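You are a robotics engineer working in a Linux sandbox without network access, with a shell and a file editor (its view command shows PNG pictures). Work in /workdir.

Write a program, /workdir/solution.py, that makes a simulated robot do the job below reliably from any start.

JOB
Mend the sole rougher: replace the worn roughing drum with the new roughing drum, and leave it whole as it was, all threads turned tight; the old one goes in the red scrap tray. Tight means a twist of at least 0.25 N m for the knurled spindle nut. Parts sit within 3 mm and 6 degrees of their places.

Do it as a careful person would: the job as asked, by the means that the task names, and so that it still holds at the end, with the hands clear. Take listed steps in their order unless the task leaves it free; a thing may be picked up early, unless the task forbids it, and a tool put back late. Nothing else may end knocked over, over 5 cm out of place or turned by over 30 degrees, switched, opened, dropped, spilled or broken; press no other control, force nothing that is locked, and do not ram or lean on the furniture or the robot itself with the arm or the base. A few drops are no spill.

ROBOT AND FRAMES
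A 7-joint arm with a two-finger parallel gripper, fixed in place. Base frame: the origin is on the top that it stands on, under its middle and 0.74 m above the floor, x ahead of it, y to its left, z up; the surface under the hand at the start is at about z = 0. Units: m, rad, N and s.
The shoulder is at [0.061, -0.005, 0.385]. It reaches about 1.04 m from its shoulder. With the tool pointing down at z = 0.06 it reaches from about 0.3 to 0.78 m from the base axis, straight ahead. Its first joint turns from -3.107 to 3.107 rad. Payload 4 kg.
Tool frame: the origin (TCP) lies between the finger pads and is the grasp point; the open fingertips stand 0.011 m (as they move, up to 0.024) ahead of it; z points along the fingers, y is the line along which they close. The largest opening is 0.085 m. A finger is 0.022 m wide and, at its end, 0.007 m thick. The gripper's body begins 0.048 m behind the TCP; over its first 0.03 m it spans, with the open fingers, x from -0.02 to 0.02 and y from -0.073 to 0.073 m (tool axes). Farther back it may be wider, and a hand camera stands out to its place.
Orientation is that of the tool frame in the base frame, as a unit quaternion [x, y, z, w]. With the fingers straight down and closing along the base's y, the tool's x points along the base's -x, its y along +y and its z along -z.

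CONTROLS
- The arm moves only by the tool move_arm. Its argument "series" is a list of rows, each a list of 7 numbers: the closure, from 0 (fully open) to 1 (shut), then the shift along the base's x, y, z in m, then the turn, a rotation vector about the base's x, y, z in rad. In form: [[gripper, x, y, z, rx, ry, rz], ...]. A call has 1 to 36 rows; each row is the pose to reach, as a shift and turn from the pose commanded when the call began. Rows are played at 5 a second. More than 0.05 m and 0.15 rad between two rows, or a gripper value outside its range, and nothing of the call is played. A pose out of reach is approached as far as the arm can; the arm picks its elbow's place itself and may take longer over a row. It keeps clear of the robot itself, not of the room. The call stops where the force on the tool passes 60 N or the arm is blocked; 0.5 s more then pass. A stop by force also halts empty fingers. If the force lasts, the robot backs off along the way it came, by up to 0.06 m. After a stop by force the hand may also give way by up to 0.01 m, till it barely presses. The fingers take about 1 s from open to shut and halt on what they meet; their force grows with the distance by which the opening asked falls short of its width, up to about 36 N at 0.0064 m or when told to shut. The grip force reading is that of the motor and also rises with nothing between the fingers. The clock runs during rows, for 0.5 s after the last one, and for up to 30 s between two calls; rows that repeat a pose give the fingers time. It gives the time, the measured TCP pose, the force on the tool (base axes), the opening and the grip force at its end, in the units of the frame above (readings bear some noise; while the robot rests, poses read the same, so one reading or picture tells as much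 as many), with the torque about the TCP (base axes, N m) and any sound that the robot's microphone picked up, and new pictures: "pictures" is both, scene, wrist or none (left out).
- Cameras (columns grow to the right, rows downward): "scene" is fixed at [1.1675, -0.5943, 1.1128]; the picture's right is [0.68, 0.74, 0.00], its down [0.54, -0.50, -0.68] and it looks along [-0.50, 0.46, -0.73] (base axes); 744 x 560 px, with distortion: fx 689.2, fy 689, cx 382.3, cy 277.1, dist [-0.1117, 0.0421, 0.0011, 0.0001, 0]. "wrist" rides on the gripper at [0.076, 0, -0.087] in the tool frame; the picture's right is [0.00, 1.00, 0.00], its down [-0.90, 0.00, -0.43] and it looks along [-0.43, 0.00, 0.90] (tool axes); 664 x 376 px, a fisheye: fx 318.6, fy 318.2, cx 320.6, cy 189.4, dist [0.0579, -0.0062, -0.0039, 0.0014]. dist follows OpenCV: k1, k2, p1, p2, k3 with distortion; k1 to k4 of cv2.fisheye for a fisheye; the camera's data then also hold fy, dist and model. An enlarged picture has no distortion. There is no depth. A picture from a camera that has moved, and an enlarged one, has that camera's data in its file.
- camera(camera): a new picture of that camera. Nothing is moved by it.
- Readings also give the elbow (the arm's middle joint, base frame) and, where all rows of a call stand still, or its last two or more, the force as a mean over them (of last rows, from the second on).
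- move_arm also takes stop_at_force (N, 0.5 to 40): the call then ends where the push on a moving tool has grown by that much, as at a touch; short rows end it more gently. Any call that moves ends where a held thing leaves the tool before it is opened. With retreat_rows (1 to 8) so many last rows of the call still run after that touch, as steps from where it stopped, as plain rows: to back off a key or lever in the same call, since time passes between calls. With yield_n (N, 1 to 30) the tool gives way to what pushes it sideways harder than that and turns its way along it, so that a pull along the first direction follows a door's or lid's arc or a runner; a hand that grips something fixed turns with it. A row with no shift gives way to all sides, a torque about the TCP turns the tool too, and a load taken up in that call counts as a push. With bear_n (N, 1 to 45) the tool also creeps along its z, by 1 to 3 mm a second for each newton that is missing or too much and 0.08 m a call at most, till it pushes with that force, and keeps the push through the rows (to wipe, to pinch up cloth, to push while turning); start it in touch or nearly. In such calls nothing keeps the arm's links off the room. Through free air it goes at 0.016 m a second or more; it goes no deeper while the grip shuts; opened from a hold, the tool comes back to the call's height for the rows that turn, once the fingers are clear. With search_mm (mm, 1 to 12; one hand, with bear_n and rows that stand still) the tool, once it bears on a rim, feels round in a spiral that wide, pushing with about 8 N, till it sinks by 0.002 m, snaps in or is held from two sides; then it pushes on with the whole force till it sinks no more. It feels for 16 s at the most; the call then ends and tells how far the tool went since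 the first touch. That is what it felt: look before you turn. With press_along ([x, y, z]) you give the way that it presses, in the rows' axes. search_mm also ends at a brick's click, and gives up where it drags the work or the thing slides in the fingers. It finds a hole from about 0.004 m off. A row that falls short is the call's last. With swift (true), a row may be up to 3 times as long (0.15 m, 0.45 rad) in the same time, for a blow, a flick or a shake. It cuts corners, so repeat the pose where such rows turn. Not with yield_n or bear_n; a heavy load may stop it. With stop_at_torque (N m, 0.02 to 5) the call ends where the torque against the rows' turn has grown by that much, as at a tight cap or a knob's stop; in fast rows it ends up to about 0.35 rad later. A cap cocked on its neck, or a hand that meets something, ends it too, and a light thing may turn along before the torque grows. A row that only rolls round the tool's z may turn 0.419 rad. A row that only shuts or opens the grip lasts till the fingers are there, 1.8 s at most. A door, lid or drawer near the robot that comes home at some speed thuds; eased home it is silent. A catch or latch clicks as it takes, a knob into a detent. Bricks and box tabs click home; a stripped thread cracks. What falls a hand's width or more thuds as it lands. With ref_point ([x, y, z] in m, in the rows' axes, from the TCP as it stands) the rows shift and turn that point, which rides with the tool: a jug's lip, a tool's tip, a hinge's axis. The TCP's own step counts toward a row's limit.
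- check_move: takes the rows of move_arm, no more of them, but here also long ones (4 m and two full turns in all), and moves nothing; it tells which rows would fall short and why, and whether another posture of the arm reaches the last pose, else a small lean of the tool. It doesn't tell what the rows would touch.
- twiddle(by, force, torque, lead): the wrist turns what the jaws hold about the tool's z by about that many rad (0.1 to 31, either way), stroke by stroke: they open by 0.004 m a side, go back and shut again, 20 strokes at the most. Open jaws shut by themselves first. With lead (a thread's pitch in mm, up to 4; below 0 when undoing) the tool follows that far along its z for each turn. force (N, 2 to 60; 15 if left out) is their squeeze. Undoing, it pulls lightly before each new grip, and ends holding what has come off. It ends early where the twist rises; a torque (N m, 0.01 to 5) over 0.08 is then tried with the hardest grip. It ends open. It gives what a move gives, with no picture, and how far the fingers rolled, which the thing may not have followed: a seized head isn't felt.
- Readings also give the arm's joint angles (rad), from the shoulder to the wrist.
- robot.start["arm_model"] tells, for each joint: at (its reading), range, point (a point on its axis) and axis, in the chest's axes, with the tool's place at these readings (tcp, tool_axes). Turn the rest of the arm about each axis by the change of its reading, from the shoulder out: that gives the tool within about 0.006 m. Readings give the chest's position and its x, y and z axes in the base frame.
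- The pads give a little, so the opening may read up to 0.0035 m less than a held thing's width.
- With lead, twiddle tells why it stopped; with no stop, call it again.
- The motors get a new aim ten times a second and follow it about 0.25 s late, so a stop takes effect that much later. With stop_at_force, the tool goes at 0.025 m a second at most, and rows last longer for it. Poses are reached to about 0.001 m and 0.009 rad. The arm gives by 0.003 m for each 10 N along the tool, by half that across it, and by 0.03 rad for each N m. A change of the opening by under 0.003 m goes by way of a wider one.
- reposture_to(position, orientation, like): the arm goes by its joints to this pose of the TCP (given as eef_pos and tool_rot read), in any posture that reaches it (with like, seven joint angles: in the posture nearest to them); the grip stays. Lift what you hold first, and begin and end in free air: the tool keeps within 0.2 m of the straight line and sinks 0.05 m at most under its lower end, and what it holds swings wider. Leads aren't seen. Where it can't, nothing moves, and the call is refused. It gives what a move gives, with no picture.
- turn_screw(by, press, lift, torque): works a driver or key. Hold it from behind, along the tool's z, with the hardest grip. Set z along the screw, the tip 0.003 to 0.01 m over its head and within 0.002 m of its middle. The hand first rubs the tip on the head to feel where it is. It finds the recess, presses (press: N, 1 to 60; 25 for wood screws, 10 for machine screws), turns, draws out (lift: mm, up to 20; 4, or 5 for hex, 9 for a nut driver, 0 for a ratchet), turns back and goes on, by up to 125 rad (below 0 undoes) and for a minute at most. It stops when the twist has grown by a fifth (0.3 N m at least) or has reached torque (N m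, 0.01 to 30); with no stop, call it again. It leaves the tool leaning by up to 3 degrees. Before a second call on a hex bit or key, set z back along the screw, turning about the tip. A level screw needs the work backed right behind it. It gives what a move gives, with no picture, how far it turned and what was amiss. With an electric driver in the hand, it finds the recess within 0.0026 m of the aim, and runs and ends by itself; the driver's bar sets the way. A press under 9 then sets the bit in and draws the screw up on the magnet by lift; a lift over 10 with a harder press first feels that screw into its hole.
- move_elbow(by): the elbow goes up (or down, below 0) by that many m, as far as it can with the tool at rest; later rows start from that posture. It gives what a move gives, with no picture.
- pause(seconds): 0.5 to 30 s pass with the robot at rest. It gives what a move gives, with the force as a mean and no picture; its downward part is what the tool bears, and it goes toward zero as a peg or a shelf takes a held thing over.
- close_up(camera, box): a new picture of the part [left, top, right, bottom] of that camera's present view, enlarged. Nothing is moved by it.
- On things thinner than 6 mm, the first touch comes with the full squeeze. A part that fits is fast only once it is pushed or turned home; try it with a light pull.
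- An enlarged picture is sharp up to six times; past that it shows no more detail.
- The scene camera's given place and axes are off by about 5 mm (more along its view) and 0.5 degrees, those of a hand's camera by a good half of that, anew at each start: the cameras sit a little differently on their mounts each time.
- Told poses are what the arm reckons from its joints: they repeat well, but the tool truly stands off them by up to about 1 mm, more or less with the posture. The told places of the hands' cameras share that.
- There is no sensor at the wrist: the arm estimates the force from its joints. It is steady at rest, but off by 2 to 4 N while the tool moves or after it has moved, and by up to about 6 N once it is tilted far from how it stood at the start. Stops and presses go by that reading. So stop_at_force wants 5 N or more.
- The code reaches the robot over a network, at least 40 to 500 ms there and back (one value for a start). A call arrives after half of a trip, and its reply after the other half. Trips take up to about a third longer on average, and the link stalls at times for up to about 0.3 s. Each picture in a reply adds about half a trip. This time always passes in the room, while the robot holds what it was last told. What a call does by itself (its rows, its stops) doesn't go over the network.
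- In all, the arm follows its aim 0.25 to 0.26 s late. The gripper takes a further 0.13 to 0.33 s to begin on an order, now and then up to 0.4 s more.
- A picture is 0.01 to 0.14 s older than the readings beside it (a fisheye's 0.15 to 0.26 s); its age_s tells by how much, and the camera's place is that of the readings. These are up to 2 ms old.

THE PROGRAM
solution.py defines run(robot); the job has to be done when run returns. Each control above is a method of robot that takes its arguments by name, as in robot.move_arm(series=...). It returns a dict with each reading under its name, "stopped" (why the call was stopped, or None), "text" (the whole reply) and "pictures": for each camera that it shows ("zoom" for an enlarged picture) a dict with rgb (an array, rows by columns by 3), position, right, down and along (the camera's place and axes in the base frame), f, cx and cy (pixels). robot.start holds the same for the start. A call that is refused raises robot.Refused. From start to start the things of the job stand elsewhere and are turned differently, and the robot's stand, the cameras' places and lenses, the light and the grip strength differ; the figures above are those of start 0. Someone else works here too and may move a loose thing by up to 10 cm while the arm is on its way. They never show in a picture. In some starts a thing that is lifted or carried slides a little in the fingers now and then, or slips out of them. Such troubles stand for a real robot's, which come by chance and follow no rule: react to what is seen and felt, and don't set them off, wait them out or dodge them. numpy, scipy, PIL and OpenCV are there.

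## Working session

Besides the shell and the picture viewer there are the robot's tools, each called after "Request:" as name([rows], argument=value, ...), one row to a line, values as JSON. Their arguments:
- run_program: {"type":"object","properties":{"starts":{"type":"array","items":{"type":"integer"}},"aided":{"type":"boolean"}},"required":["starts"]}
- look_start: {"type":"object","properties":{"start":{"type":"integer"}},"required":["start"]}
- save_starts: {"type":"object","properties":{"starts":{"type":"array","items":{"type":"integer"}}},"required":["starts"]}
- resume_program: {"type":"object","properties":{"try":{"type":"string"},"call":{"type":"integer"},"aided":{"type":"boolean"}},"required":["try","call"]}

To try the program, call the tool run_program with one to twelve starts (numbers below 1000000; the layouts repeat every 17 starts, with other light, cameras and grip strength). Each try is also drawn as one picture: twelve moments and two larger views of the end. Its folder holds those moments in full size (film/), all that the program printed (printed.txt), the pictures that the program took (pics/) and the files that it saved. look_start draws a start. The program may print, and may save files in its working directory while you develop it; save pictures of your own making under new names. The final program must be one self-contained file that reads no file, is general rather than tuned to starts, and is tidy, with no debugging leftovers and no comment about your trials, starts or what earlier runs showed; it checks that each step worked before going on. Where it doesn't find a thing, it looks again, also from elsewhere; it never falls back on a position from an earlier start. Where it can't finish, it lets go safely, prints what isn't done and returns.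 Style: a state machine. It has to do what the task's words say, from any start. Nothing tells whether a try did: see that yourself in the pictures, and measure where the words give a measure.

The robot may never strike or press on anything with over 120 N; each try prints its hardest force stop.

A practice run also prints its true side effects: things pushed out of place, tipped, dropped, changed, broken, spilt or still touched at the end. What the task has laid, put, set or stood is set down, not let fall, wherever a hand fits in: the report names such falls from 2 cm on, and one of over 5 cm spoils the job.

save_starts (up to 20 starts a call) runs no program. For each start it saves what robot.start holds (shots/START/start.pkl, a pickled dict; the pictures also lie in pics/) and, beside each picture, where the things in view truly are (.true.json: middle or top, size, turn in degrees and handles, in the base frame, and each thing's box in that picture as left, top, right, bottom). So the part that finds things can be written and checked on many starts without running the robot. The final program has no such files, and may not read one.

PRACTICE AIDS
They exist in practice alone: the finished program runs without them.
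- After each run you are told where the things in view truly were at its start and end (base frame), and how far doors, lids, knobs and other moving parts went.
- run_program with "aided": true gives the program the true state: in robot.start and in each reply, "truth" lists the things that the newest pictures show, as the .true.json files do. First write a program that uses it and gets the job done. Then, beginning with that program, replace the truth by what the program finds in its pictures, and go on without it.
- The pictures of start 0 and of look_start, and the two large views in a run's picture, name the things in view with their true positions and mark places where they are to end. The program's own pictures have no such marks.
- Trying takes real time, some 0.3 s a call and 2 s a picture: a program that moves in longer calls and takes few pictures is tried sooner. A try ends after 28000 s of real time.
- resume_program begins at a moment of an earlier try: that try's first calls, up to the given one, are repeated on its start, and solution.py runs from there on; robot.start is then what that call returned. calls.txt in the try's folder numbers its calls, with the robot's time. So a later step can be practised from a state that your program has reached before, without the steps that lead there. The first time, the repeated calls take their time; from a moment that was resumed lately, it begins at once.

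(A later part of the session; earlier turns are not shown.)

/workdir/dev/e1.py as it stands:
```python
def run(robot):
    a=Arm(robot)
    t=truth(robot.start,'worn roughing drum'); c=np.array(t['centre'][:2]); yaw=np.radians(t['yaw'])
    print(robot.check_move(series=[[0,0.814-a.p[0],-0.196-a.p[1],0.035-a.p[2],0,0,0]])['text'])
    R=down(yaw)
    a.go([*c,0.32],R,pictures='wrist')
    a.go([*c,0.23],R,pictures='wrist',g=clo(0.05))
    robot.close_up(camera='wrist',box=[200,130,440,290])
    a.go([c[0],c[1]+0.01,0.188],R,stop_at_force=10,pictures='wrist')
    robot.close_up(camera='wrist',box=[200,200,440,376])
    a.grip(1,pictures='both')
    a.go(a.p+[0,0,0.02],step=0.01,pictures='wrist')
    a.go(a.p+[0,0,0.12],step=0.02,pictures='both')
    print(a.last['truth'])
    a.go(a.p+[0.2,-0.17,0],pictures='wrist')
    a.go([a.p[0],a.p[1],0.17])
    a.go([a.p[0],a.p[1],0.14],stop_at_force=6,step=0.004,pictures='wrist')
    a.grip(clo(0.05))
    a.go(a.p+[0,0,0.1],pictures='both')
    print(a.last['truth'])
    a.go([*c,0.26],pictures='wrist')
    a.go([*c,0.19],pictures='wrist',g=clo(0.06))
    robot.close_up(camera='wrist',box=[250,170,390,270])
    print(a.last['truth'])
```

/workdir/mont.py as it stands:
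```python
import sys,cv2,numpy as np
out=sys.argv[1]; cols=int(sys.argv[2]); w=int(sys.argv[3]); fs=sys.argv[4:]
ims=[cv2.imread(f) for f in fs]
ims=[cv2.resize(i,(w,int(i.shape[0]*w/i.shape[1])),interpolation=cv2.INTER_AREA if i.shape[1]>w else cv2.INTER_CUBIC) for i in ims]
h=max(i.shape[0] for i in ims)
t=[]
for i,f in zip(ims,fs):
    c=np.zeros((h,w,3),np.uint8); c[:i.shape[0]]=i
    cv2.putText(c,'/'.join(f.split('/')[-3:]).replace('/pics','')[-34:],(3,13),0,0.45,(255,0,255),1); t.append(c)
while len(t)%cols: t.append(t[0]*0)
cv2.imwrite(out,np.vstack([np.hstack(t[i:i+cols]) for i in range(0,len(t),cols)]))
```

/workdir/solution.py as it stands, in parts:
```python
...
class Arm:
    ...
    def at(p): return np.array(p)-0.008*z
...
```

View /workdir/pics/m.png

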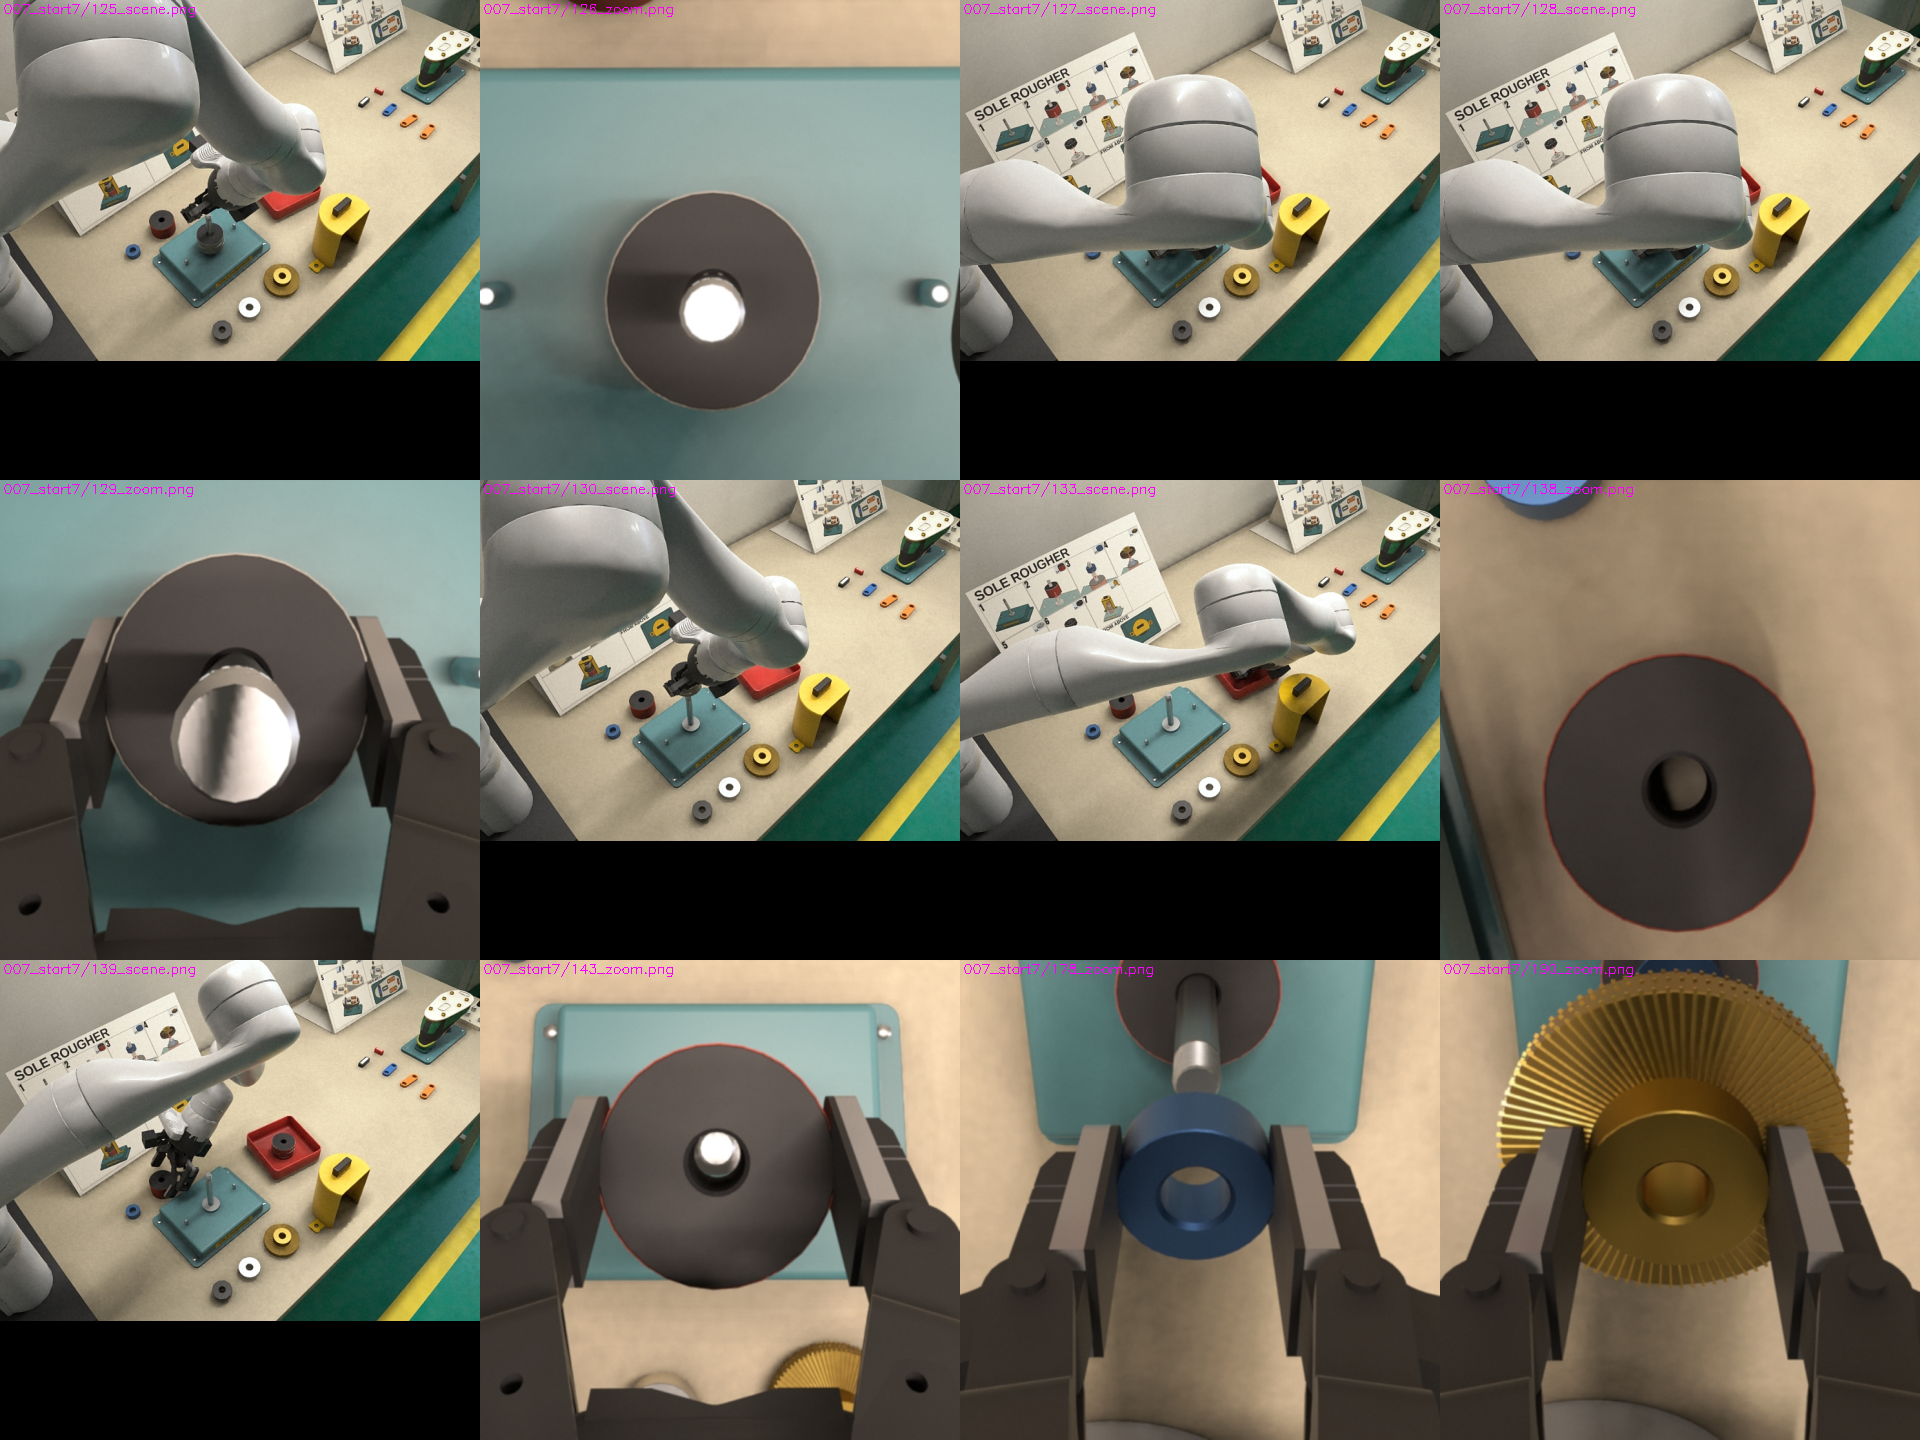

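```bash
cd /workdir; cat > dev/cam.py <<'E'
import json,cv2,numpy as np
def load(path):
    d=json.load(open(path.replace('.png','.json'))); d['rgb']=cv2.imread(path)[:,:,::-1].copy()
    for k in ('position','right','down','along','dist'):
        if k in d: d[k]=np.array(d[k],float)
    return d
def project(c,P):
    q=(np.asarray(P,float)-c['position'])@np.array([c['right'],c['down'],c['along']]).T
    x,y=q[...,0]/np.maximum(q[...,2],1e-6),q[...,1]/np.maximum(q[...,2],1e-6)
    if c.get('model')=='fisheye':
        r=np.hypot(x,y)+1e-12; t=np.arctan(r); k=c['dist']; s=t*(1+k[0]*t**2+k[1]*t**4+k[2]*t**6+k[3]*t**8)/r; x,y=x*s,y*s
    elif c.get('model')=='radial':
        k1,k2,p1,p2,k3=c['dist']; r2=x*x+y*y; s=1+k1*r2+k2*r2**2+k3*r2**3
        x,y=x*s+2*p1*x*y+p2*(r2+2*x*x),y*s+p1*(r2+2*y*y)+2*p2*x*y
    return np.stack([c['f']*x+c['cx'],c.get('fy',c['f'])*y+c['cy']],-1)
def ortho(c,centre,yaw,z,half,res):
    a=np.arange(-half[0],half[0],res); b=np.arange(half[1],-half[1],-res); A,B=np.meshgrid(a,b)
    P=np.stack([centre[0]+A*np.cos(yaw)-B*np.sin(yaw),centre[1]+A*np.sin(yaw)+B*np.cos(yaw),A*0+z],-1)
    uv=project(c,P).astype(np.float32)
    return cv2.remap(c['rgb'],uv[...,0],uv[...,1],cv2.INTER_LINEAR)
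E
cat > dev/o1.py <<'E'
import sys; sys.path.insert(0,'dev')
from cam import *
ims=[]
for i in range(17):
    c=load(f'shots/{i}/pics/000_scene.png'); t=json.load(open(f'shots/{i}/pics/000_scene.true.json'))
    w=[x for x in t['things'] if x['name']=='worn roughing drum'][0]; yaw=np.radians(w['yaw']); ce=np.array(w['centre'][:2])
    im=ortho(c,ce,yaw,0,(0.6,0.45),0.0032).copy()
    def px(p):
        d=np.array(p)-ce; return (int((d[0]*np.cos(yaw)+d[1]*np.sin(yaw)+0.6)/0.0032),int((0.45-(-d[0]*np.sin(yaw)+d[1]*np.cos(yaw)))/0.0032))
    for r in (0.26,0.69): cv2.circle(im,px([0.06,0]),int(r/0.0032),(255,0,255),1)
    cv2.putText(im,str(i),(3,15),0,0.6,(0,255,255),2); ims.append(im)
while len(ims)%5: ims.append(ims[0]*0)
cv2.imwrite('pics/m.png',np.vstack([np.hstack(ims[k:k+5]) for k in range(0,len(ims),5)])[:,:,::-1])
E
python3 dev/o1.py; ls runs/007_start7/pics/*zoom.png | head -3; python3 mont.py pics/m2.png 1 744 $(ls runs/007_start7/pics/*zoom.png | head -1)
```

```text
runs/007_start7/pics/124_zoom.png
runs/007_start7/pics/126_zoom.png
runs/007_start7/pics/129_zoom.png
```

View /workdir/pics/m.png

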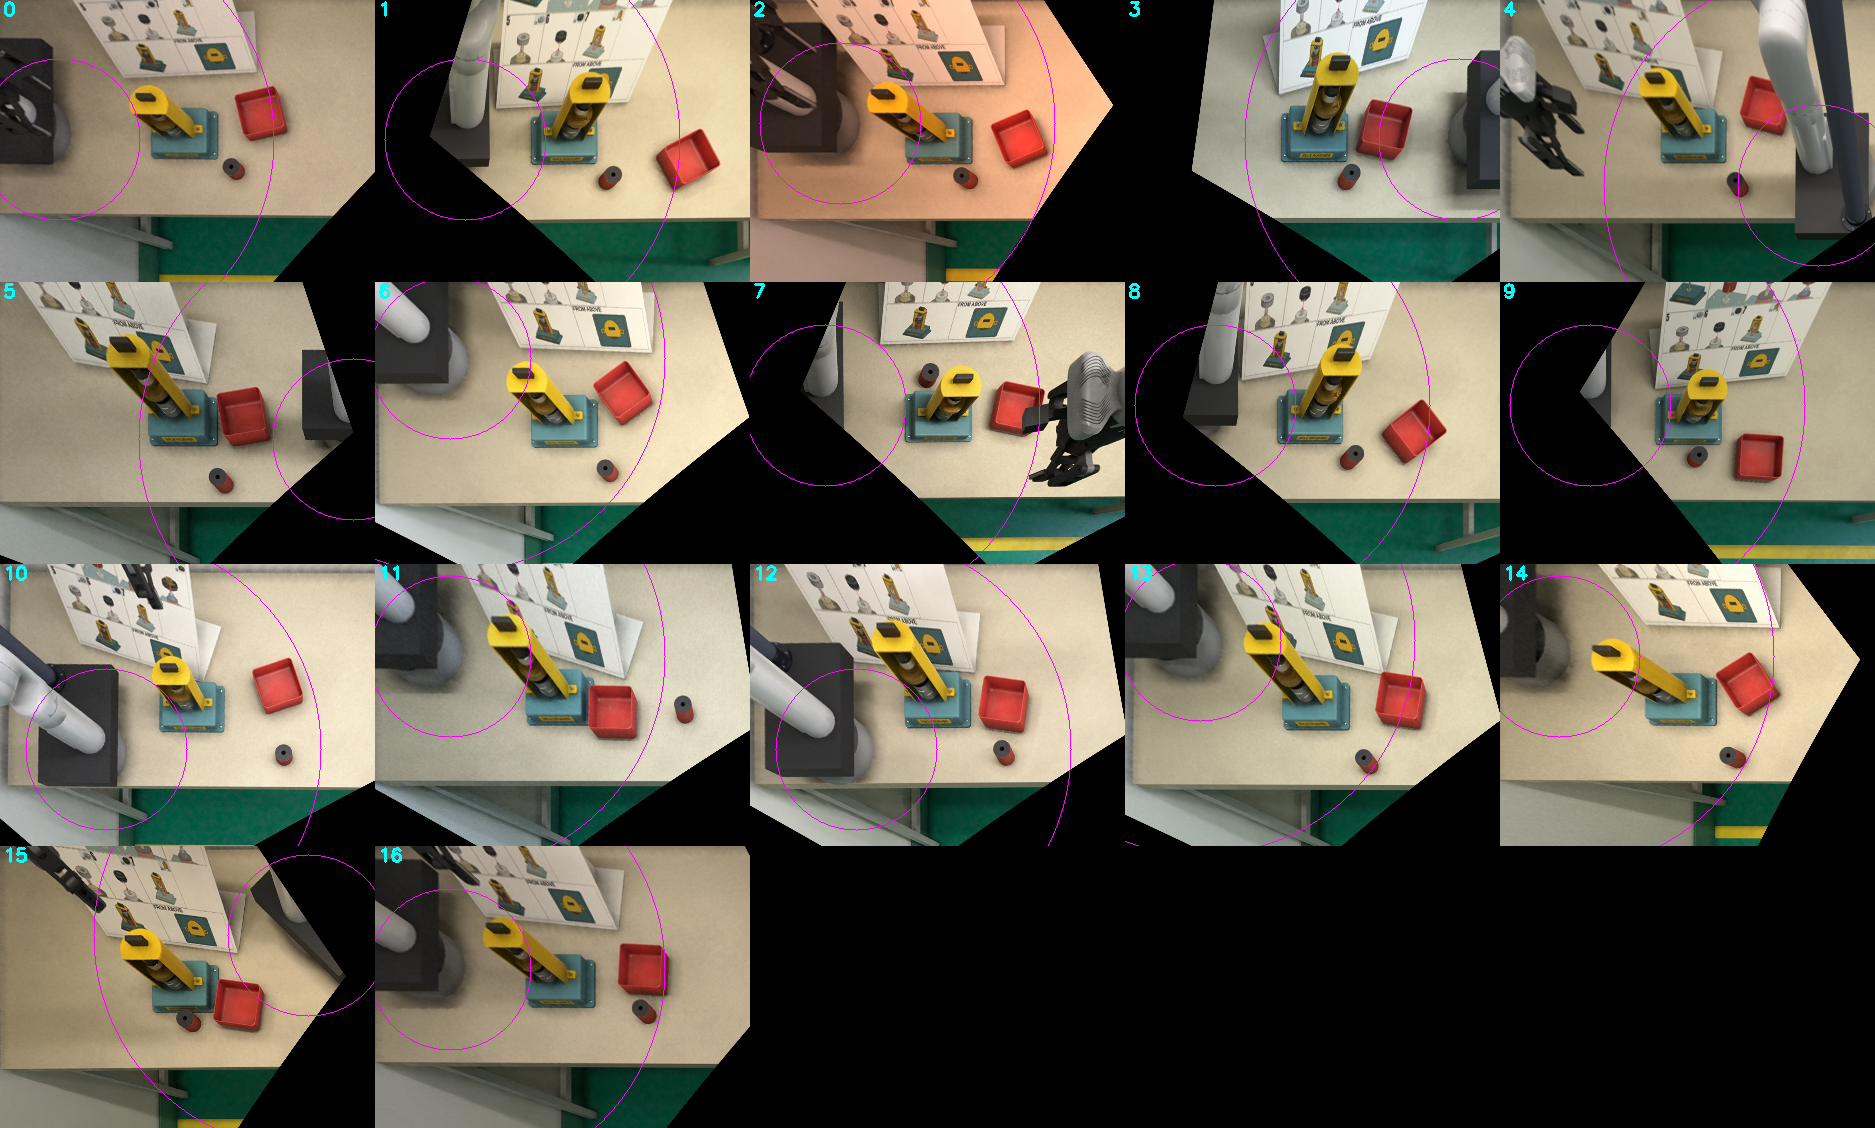

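View /workdir/pics/m2.png

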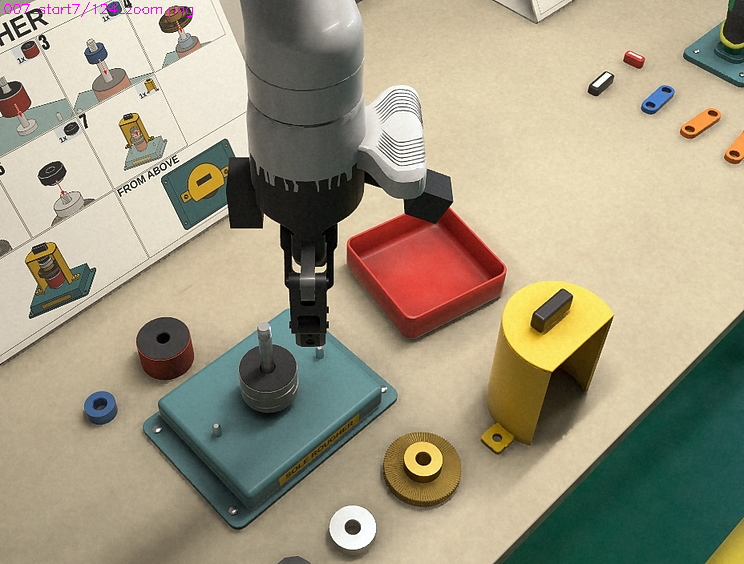

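```bash
cd /workdir; cat > dev/o2.py <<'E'
import sys,glob; sys.path.insert(0,'dev')
from cam import *
np.set_printoptions(precision=4,suppress=True)
c=load('runs/007_start7/pics/124_zoom.png')
h=-0.75; p=np.array([0.4201,-0.1206,0.2499]); ex=np.array([np.cos(h),np.sin(h),0]); ey=np.array([np.sin(h),-np.cos(h),0])
def back(uv,y=0):
    d=c['along']+c['right']*(uv[0]-c['cx'])/c['f']+c['down']*(uv[1]-c['cy'])/c['f']
    t=((p+ey*y-c['position'])@ey)/(d@ey); q=c['position']+t*d-p; return np.array([q@ex,-q[2]])
print('cam side', (c['position']-p)@ey)
s=np.sign((c['position']-p)@ey)
for n,uv,y in (('tip',(312,346),0.04),('box bl',(231,228),.015),('box br',(262,228),.015),('box tl',(228,190),.015),('box far top',(230,158),-.015),('cam r',(453,200),.015),('cam b',(432,224),.015),('cam l',(404,208),.015),('cam t',(425,193),.015),('vis r',(428,150),0),('vis near',(405,198),.045),('bodyL',(250,150),0),('bodyR',(365,150),0)): print(n,back(uv,y*s))
def grid(im,half,res):
    im=im.copy()
    for v in np.arange(-0.12,0.121,0.02):
        x=int(round((v+half[0])/res)); y=int(round((half[1]-v)/res))
        cv2.line(im,(x,0),(x,im.shape[0]),(255,0,255),1); cv2.line(im,(0,y),(im.shape[1],y),(255,0,255),1)
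    return im
ims=[]
fs=sorted(glob.glob('runs/007_start7/pics/*wrist.png')); print(fs[1:12])
for f,z in (('runs/007_start7/pics/125_wrist.png',0.004),('runs/007_start7/pics/125_wrist.png',0.034),('runs/003_start7/pics/003_wrist.png',0.162),('runs/003_start7/pics/005_wrist.png',0.039)):
    ims.append(grid(ortho(load(f),(0.42,-0.055),0,z,(0.12,0.09),0.0003),(0.12,0.09),0.0003))
cv2.imwrite('pics/m.png',np.vstack([np.hstack(ims[:2]),np.hstack(ims[2:])])[:,:,::-1])
E
python3 dev/o2.py; cat runs/007_start7/pics/126_zoom.json runs/007_start7/pics/125_wrist.json
```

```text
cam side 0.4558355720288194
tip [-0.0052  0.0049]
box bl [-0.0576 -0.0945]
box br [-0.0367 -0.0945]
box tl [-0.0563 -0.1302]
box far top [-0.0573 -0.1306]
cam r [ 0.0896 -0.1207]
cam b [ 0.0774 -0.098 ]
cam l [ 0.0579 -0.1133]
cam t [ 0.0709 -0.1271]
vis r [ 0.0723 -0.1508]
vis near [ 0.0555 -0.1524]
bodyL [-0.0415 -0.1511]
bodyR [ 0.032  -0.1509]
['runs/007_start7/pics/127_wrist.png', 'runs/007_start7/pics/128_wrist.png', 'runs/007_start7/pics/130_wrist.png', 'runs/007_start7/pics/133_wrist.png', 'runs/007_start7/pics/135_wrist.png', 'runs/007_start7/pics/136_wrist.png', 'runs/007_start7/pics/137_wrist.png', 'runs/007_start7/pics/139_wrist.png', 'runs/007_start7/pics/141_wrist.png', 'runs/007_start7/pics/142_wrist.png', 'runs/007_start7/pics/145_wrist.png']
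{"position": [0.4204, -0.0475, 0.3006], "right": [1.0, -0.0024, 0.0013], "down": [-0.0021, -0.9865, -0.1636], "along": [0.0016, 0.1636, -0.9865], "f": 1245.8, "cx": 334.3, "cy": 160.2, "age_s": 0.228}{"position": [0.4205, -0.0476, 0.3007], "right": [1.0, -0.0011, 0.0025], "down": [-0.0007, -0.9866, -0.1634], "along": [0.0026, 0.1634, -0.9866], "f": 318.6, "cx": 320.6, "cy": 189.4, "fy": 318.2, "dist": [0.0579, -0.0062, -0.0039, 0.0014], "model": "fisheye", "age_s": 0.225}
```

View /workdir/pics/m.png

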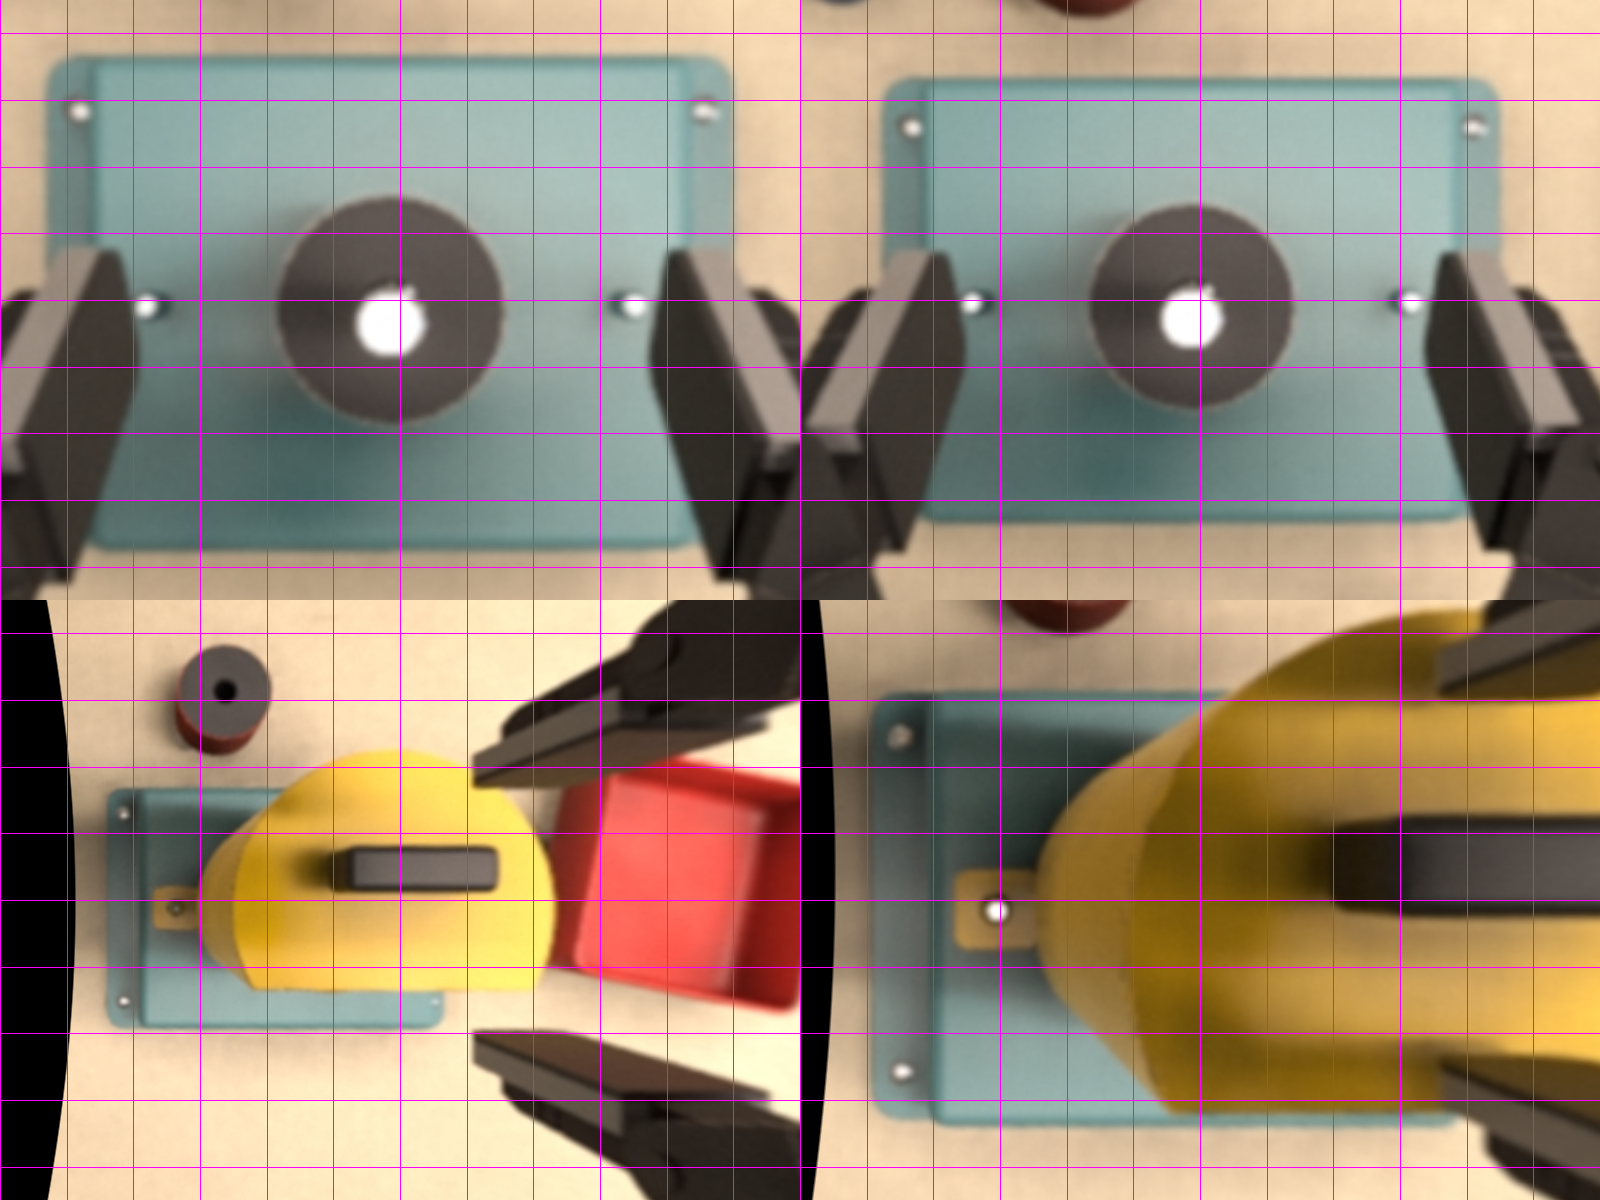

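```bash
cd /workdir; cat > dev/a_base.py <<'E'
import cv2
import numpy as np
from scipy.spatial.transform import Rotation

UP = np.array([0.0, 0.0, 1.0])


# ---------------------------------------------------------------- poses (4 x 4 matrices)

def wrap(angle):
    return (angle + np.pi) % (2 * np.pi) - np.pi


def frame(position=(0, 0, 0), turn=(0, 0, 0)):
    pose = np.eye(4)
    pose[:3, :3] = Rotation.from_rotvec(turn).as_matrix()
    pose[:3, 3] = position
    return pose


def upright(x, y, z=0.0, yaw=0.0):
    return frame((x, y, z), (0, 0, yaw))


def inverse(pose):
    out = np.eye(4)
    out[:3, :3] = pose[:3, :3].T
    out[:3, 3] = -pose[:3, :3].T @ pose[:3, 3]
    return out


def apply(pose, points):
    return np.asarray(points, float) @ pose[:3, :3].T + pose[:3, 3]


def shifted(pose, by):
    return frame(by) @ pose


def raised(pose, by):
    return shifted(pose, (0, 0, by))


def turn_between(first, second):
    return Rotation.from_matrix(second[:3, :3] @ first[:3, :3].T).as_rotvec()


def blend(first, second, share):
    pose = frame(turn=share * turn_between(first, second)) @ first
    pose[:3, 3] = first[:3, 3] + share * (second[:3, 3] - first[:3, 3])
    return pose


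def yaw_of(pose):
    return np.arctan2(pose[1, 0], pose[0, 0])


def lean_of(pose):
    return np.arccos(np.clip(pose[2, 2], -1, 1))


def hand_pose(position, heading, tilt=0.0):
    """Fingers down with the camera towards the heading; a tilt swings the fingers that way too."""
    return frame(position, (0, 0, heading)) @ frame(turn=(np.pi, 0, 0)) @ frame(turn=(0, tilt, 0))


def heading_of(tool):
    return np.arctan2(tool[0, 1], -tool[1, 1])


def fingertip(opening):
    """How far the fingertips stand ahead of the TCP."""
    return np.sqrt(0.057 ** 2 - (opening / 2 - 0.005) ** 2) - 0.032
E
cat > dev/aided1.py <<'E'
import json
np.set_printoptions(precision=4,suppress=True,linewidth=200)
class Halt(Exception): pass
class Lost(Exception): pass
SH=np.array([0.06,0,0.385]);L1,L2,L3=0.4208,0.3144,0.3095
def joints(tool):
    w=tool[:3,3]-L3*tool[:3,2]-SH; j1=np.arctan2(w[1],w[0])
    j4=np.arccos(np.clip((w@w-L1**2-L2**2)/(2*L1*L2),-1,1))
    j2=np.arctan2(np.hypot(w[0],w[1]),w[2])-np.arctan2(L2*np.sin(j4),L1+L2*np.cos(j4))
    m=(frame(turn=(0,0,j1))@frame(turn=(0,j2+j4,0)))[:3,:3].T@tool[:3,:3]@np.diag([-1,-1,1])
    j6=np.arccos(np.clip(m[2,2],-1,1)); j5=-np.arctan2(m[1,2],m[0,2]); j7=-np.arctan2(m[2,1],-m[2,0])
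    return np.array([j1,j2,0,j4,j5,j6,j7])
def azim(p): return np.arctan2(p[1]-SH[1],p[0]-SH[0])
def roll(t): return wrap(heading_of(t)-azim(t[:3,3]))
def slack(t):
    q=joints(t); return min(q[3]-0.3,2.45-q[3],1.95-abs(q[5]),2.5-abs(roll(t)))
def hand_spheres(w):
    t=fingertip(w); s=[]
    for g in (-1,1):
        for x in (-.007,.007):
            for z in (.004,.014,.024,.034): s.append((x,g*(w/2+.004),t-z,.0045))
        s+=[(0,g*(w/2+.008),t-.025,.009),(0,g*(w/2+.013),t-.045,.014),(0,g*(w/4+.032),-.045,.015),(0,g*.053,-.068,.021),(0,g*.025,-.068,.021),(.055,g*.03,-.155,.025),(-.046,g*.008,-.105,.018),(-.046,g*.008,-.125,.018)]
    s+=[(0,0,-.068,.02),(.083,0,-.107,.025)]+[(0,0,z,.045) for z in (-.12,-.16,-.2,-.25,-.3)]
    return np.array(s)
def box_d(P,pose,half):
    q=np.abs(apply(inverse(pose),P))-half
    return np.linalg.norm(np.maximum(q,0),axis=-1)+np.minimum(q.max(-1),0)
def cyl_d(P,pose,r,h):
    l=apply(inverse(pose),P); q=np.stack([np.hypot(l[...,0],l[...,1])-r,np.abs(l[...,2]-h/2)-h/2],-1)
    return np.linalg.norm(np.maximum(q,0),axis=-1)+np.minimum(q.max(-1),0)
PARTS={'guard':dict(n='spindle guard',seat=.034,h=.146,r=.05,w=.014,tip=.130),'nut':dict(n='knurled spindle nut',seat=.128,h=.018,r=.019,w=.037,tip=.004),
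'flange':dict(n='clamp flange',seat=.116,h=.012,r=.021,w=.041,tip=.002),'brush':dict(n='brass brush',seat=.092,h=.024,r=.036,w=.035,tip=.0145),
'spacer':dict(n='spindle spacer',seat=.078,h=.014,r=.015,w=.029,tip=.002),'worn':dict(n='worn roughing drum',seat=.042,h=.036,r=.0265,w=.053,tip=.005),'new':dict(n='new roughing drum',seat=.042,h=.036,r=.0265,w=.053,tip=.005)}
class Job:
    def __init__(s,robot):
        s.r=robot; s.last=robot.start; s.g=0; s.aim=s.tool(); s.at={}; s.tray=None; s.leaf=None; s.log=[]; s.note(robot.start,'start')
    def tool(s):
        return frame(s.last['eef_pos'],Rotation.from_quat(s.last['tool_rot']).as_rotvec())
    def note(s,r,tag):
        if r.get('pictures'):
            s.log.append(dict(tag=tag,t=r['time_s'] if 'time_s' in r else None,tool=s.tool().tolist(),w=s.last['opening'],cams=list(r['pictures']),truth=r.get('truth')))
            json.dump(s.log,open('log.json','w'))
    def took(s,r,tag):
        s.last=r; s.note(r,tag)
        extra=[l[:130] for l in r['text'].split('\n') if not l.startswith('joints allow') and l.split(':')[0] not in ('mean force','time_s','eef_pos','tool_rot','contact_force','moment','opening','grasp_force','joint angles','elbow','chest position','chest axes')]
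        print(f"{tag}: t={r['time_s']} pos={r['eef_pos']} F={r['contact_force']} w={r['opening']} q={r['joint angles']}",extra or '')
        if 'out of reach' in r['text']: s.aim=s.tool(); raise Halt('reach')
    def play(s,poses,tag='go',**kw):
        for i in range(0,len(poses),20):
            ch=poses[i:i+20]; k=dict(kw)
            if i+20<len(poses): k.pop('pictures',None)
            r=s.r.move_arm(series=[[float(v) for v in (s.g,*(p[:3,3]-s.aim[:3,3]),*turn_between(s.aim,p))] for p in ch],**k)
            s.took(r,tag); s.aim=ch[-1]
            if r['stopped']:
                s.aim=s.tool()
                if 'force' not in r['stopped']: raise Lost(r['stopped'])
                return True
        return False
    def line(s,t,step=0.03,**kw):
        n=max(1,int(np.ceil(max(np.linalg.norm(t[:3,3]-s.aim[:3,3])/step,np.linalg.norm(turn_between(s.aim,t))/0.13))))
        return s.play([blend(s.aim,t,k/n) for k in range(1,n+1)],**kw)
    def path(s,a,b,z):
        dh=roll(b)-roll(a)+wrap(azim(b[:3,3])-azim(a[:3,3]))
        b0=b@np.eye(4); b0[:3,:3]=frame(turn=(0,0,-dh))[:3,:3]@b[:3,:3]
        ra,rb=[np.linalg.norm(p[:2,3]-SH[:2]) for p in (a,b)]; aa=azim(a[:3,3]); da=wrap(azim(b[:3,3])-aa)
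        n=int(np.ceil(max(1,np.hypot(rb-ra,da*max(ra,rb))/0.04,(abs(dh)+np.linalg.norm(turn_between(a,b0)))/0.13)))
        out=[]
        for k in range(n+1):
            u=k/n; p=frame(turn=(0,0,dh*u))@blend(a,b0,u); r=ra+(rb-ra)*u
            p[:3,3]=SH[0]+r*np.cos(aa+da*u),SH[1]+r*np.sin(aa+da*u),z; out.append(p)
        def col(p,q):
            n=int(np.ceil(abs(p[2,3]-q[2,3])/0.035)); return [blend(p,q,k/n) for k in range(1,n+1)]
        return col(a,out[0])+out[1:]+col(out[-1],b)
    def travel(s,t,z,**kw): return s.play(s.path(s.aim,t,z),**kw)
    def grip(s,w,**kw):
        s.g=float(np.clip(1-w/0.085,0,1)); s.play([s.aim]*3,tag='grip',**kw)
    def zoom(s,tag,box=(230,165,420,345)):
        s.note(s.r.close_up(camera='wrist',box=list(box)),tag)
    def truth(s,k):
        for t in s.last.get('truth',[]):
            if t['name']==PARTS[k]['n']:
                print('   T',k,t['centre'],t['yaw'],t['tilt'],t['foot_top_z'])
                p=upright(*t['centre'][:2],t['centre'][2]-PARTS[k]['h']/2,np.radians(t['yaw']))
                if t['tilt']>10: raise Halt(k+' tilted')
                return p@frame((0,-0.013,0)) if k=='guard' else p
    def fixed(s):
        for t in s.last['truth']:
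            if t['name']=='leaflet': s.leaf=upright(*t['centre'][:2],0,np.radians(t['yaw']))
            if 'tray' in t['name']:
                n=upright(*t.get('top',t.get('centre'))[:2],0,np.radians(t['yaw']))
                if s.tray is not None and np.linalg.norm(n[:3,3]-s.tray[:3,3])>0.004: print('   EVENT tray moved',n[:3,3]-s.tray[:3,3])
                s.tray=n
    def dist(s,P,skip=None):
        d=[box_d(P,s.m,(.102,.07,.004)),box_d(P,s.m,(.082,.066,.034)),box_d(P,s.m,(.066,.004,.05)),box_d(P,frame((0.02,0,0)),(.11,.18,.12))]
        if skip is None or np.linalg.norm(s.at[skip][:2,3]-s.m[:2,3])>.01: d.append(cyl_d(P,s.m,.006,.14))
        d.append(box_d(P,s.leaf@frame((0,-.029,.133),(-.47,0,0))@frame((0,.05,0)),(.21,.05,.15)))
        for k in range(4): d.append(box_d(P,s.tray@upright(0,0,0,k*np.pi/2)@frame((.062,0,0)),(.003,.065,.04)))
        for k,p in s.at.items():
            if k==skip: continue
            if k=='guard': d+=[box_d(P,p@frame((0,.012,0)),(.05,.038,.146)),box_d(P,p,(.076,.012,.006))]
            else: d.append(cyl_d(P,p,PARTS[k]['r'],PARTS[k]['h']))
        return np.min(d,0)
    def clear(s,tools,w,skip):
        sp=hand_spheres(w); return (s.dist(np.array([apply(t,sp[:,:3]) for t in tools]),skip)-sp[:,3]).min()
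    def best(s,k,tools,w,near=None):
        def score(t):
            col=[raised(t,z) for z in (0,.02,.04,.07,.1,.14)]
            sl=min(slack(t),slack(raised(t,0.17)))
            if near is not None: sl=min(sl,min(slack(p) for p in s.path(near,raised(t,.1),.21)))
            return min(s.clear(col,w,k),.015)*100+min(sl,.1)*20-.15*abs(roll(t))
        t=max(tools,key=score); print('   best',k,'roll',roll(t),'slack',slack(t),'clear',s.clear([t],w,k)); return t
    def hold(s,k,tilt=None):
        P=PARTS[k]; t=(np.radians(35) if k in('worn','new') else 0); f=fingertip(P['w'])
        h=hand_pose((0,0,0),0,t); h[:3,3]=(-(f-.012)*np.sin(t),0,P['tip']+f*np.cos(t)+.011*np.sin(t))
        return shifted(h,(0,.011,0)) if k=='guard' else h
    def yaws(s,k): return (0,np.pi) if k=='guard' else np.arange(24)*np.pi/12
    def grasp_for(s,k):
        h=s.hold(k); c=frame((0,.011*(k=='guard'),0))
        return s.best(k,[s.at[k]@c@upright(0,0,0,y)@inverse(c)@h for y in s.yaws(k)],min(.085,PARTS[k]['w']+.018))
    def pick(s,k,onm):
        P=PARTS[k]; s.g=1-min(.085,P['w']+.018)/.085; z=.24 if k=='guard' else .21
        for _ in range(3):
            t=s.grasp_for(k); s.travel(raised(t,.06 if onm else .12),z,pictures='wrist',tag='look '+k); s.fixed()
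            if not onm: s.line(raised(t,.04),pictures='wrist',tag='look2 '+k)
            n=s.truth(k)
            if n is None or onm or np.linalg.norm(n[:3,3]-s.at[k][:3,3])<.003: break
            print('   EVENT moved',k,n[:3,3]-s.at[k][:3,3]); s.at[k]=n
        if k=='nut' and onm:
            s.zoom('nut',(240,130,400,290))
            for h in (-1.57,1.57): s.travel(hand_pose((*t[:2,3],.19),azim(t[:3,3])+h),.19,pictures='wrist',tag='nut'); s.zoom('nut',(240,150,400,310))
            s.travel(raised(t,.02),.19)
        s.line(raised(t,.02)); s.line(t,step=.005,stop_at_force=10)
        if k=='nut' and onm:
            for _ in range(4):
                s.took(s.r.twiddle(by=-25,force=30,lead=-1.75),'twiddle'); s.aim=s.tool()
                if s.last['stopped']: break
            s.g=1; s.inhand=inverse(hand_pose((0,0,s.hold(k)[2,3]),0)); t=s.aim
            t=hand_pose((*s.m[:2,3],t[2,3]+.02),heading_of(t)); s.line(t)
        else:
            s.grip(0); s.inhand=inverse(s.aim)@s.at[k]
        if abs(s.last['opening']-P['w'])>.004: raise Halt('grip')
        bottom=(s.aim@s.inhand)[2,3]
        s.line(raised(s.aim,(.16-bottom) if onm else .05),step=.015,pictures='wrist',tag='held '+k); s.held(k); del s.at[k]
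    def held(s,k):
        n=s.truth(k)
        if n is not None:
            d=inverse(s.tool())@n
            e=d[:3,3]-s.inhand[:3,3]
            if np.linalg.norm(e)>.002: print('   EVENT slid',k,e); s.inhand[:3,3]=d[:3,3]
    def spot(s,k):
        R=.085 if k=='guard' else PARTS[k]['r']+.03
        X,Y=np.meshgrid(np.arange(-.45,.45,.01),np.arange(-.235+R*.6+.015,.12,.01)); L=np.stack([X.ravel(),Y.ravel(),X.ravel()*0+.003],-1); W=apply(s.m,L)
        r=np.linalg.norm(W[:,:2]-SH[:2],axis=1); d=s.dist(W); d=np.minimum(d,box_d(W,s.tray,(.065,.065,.04)))
        if 'guard' in s.at: d=np.minimum(d,box_d(W,s.at['guard'],(.08,.08,.2)))
        dm=np.hypot(L[:,0],L[:,1])
        sc=np.minimum(d-R,.015)*10-(np.abs(dm-.3)*.3 if k=='guard' else dm*.3)-10*np.maximum(0,np.maximum(.31-r,r-.64))
        return W[np.argmax(sc),:2]
    def put(s,k,place,onm):
        P=PARTS[k]; w=min(.085,P['w']+.014); s.at[k]=place
        yaws=[0] if k=='guard' else s.yaws(k)
        t=s.best(k,[place@upright(0,0,0,y)@inverse(s.inhand) for y in yaws],w,near=s.aim); place=t@s.inhand
        z=t[2,3]-place[2,3]+.165
        over=.165-place[2,3] if onm else .05
        s.travel(raised(t,over),z,pictures='wrist',tag='over '+k); s.held(k); s.fixed()
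        if onm: s.zoom('inhand '+k,(200,20,440,260) if k=='guard' else (230,165,420,345))
        if k=='worn': place[:2,3]=s.tray[:2,3]
        t=place@inverse(s.inhand); s.line(raised(t,over-.015))
        if not onm: s.line(raised(t,.008))
        for _ in range(3):
            s.line(raised(t,-.005),step=.005,stop_at_force=8,tag='down')
            if s.aim[2,3]<t[2,3]+(.012 if k=='nut' and onm else .002): break
        print('   short',s.aim[2,3]-t[2,3])
        if k=='nut' and onm:
            for _ in range(4):
                s.took(s.r.twiddle(by=25,force=30,lead=1.75,torque=.4),'twiddle'); s.aim=s.tool()
                if s.last['stopped']: break
        s.grip(w); s.line(raised(s.aim,.06),pictures='wrist',tag='left '+k); n=s.truth(k); s.at[k]=place if n is None else n
    def run(s):
        for k in ('new','worn'): s.at[k]=s.truth(k)
        s.m=raised(s.at['worn'],-.042); s.fixed()
        for k in ('guard','nut','flange','brush','spacer'): s.at[k]=raised(s.m,PARTS[k]['seat'])
        az=azim(s.m[:3,3]); t=hand_pose((*s.m[:2,3],.38),az)
        s.line(raised(s.aim,.42-s.aim[2,3]))
        s.took(s.r.reposture_to(position=list(t[:3,3]),orientation=list(Rotation.from_matrix(t[:3,:3]).as_quat()),like=list(joints(t))),'rep'); s.aim=t
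        for h,z in ((0,.38),(1.57,.38),(1.57,.26),(-1.57,.26),(-1.57,.38)):
            s.travel(hand_pose((*s.m[:2,3],z),az+h),z,pictures='wrist',tag='survey'); s.fixed()
        if s.leaf is None: s.leaf=s.m@frame((0,.25,0))
        if SURVEY_ONLY: return
        for k in ('guard','nut','flange','brush','spacer','worn'):
            s.pick(k,True)
            s.put(k,raised(s.tray,.004) if k=='worn' else upright(*s.spot(k),0,yaw_of(s.m)),False)
        for k in ('new','spacer','brush','flange','nut','guard'):
            s.pick(k,False); s.put(k,raised(s.m,PARTS[k]['seat']),True)
        s.line(raised(s.aim,.08))
def run(robot):
    j=Job(robot)
    try: j.run()
    except (Halt,Lost) as e:
        print('EVENT HALT',repr(e))
        j.took(robot.pause(seconds=2),'pause')
        j.play([j.aim],pictures='both',tag='halt')
        j.line(raised(j.aim,max(.01,.3-j.aim[2,3])),pictures='both',tag='halt')
        for t in j.last['truth']: print('   END',t)
SURVEY_ONLY=False
E
cat dev/a_base.py dev/aided1.py > solution.py
```

```text
(no output)
```

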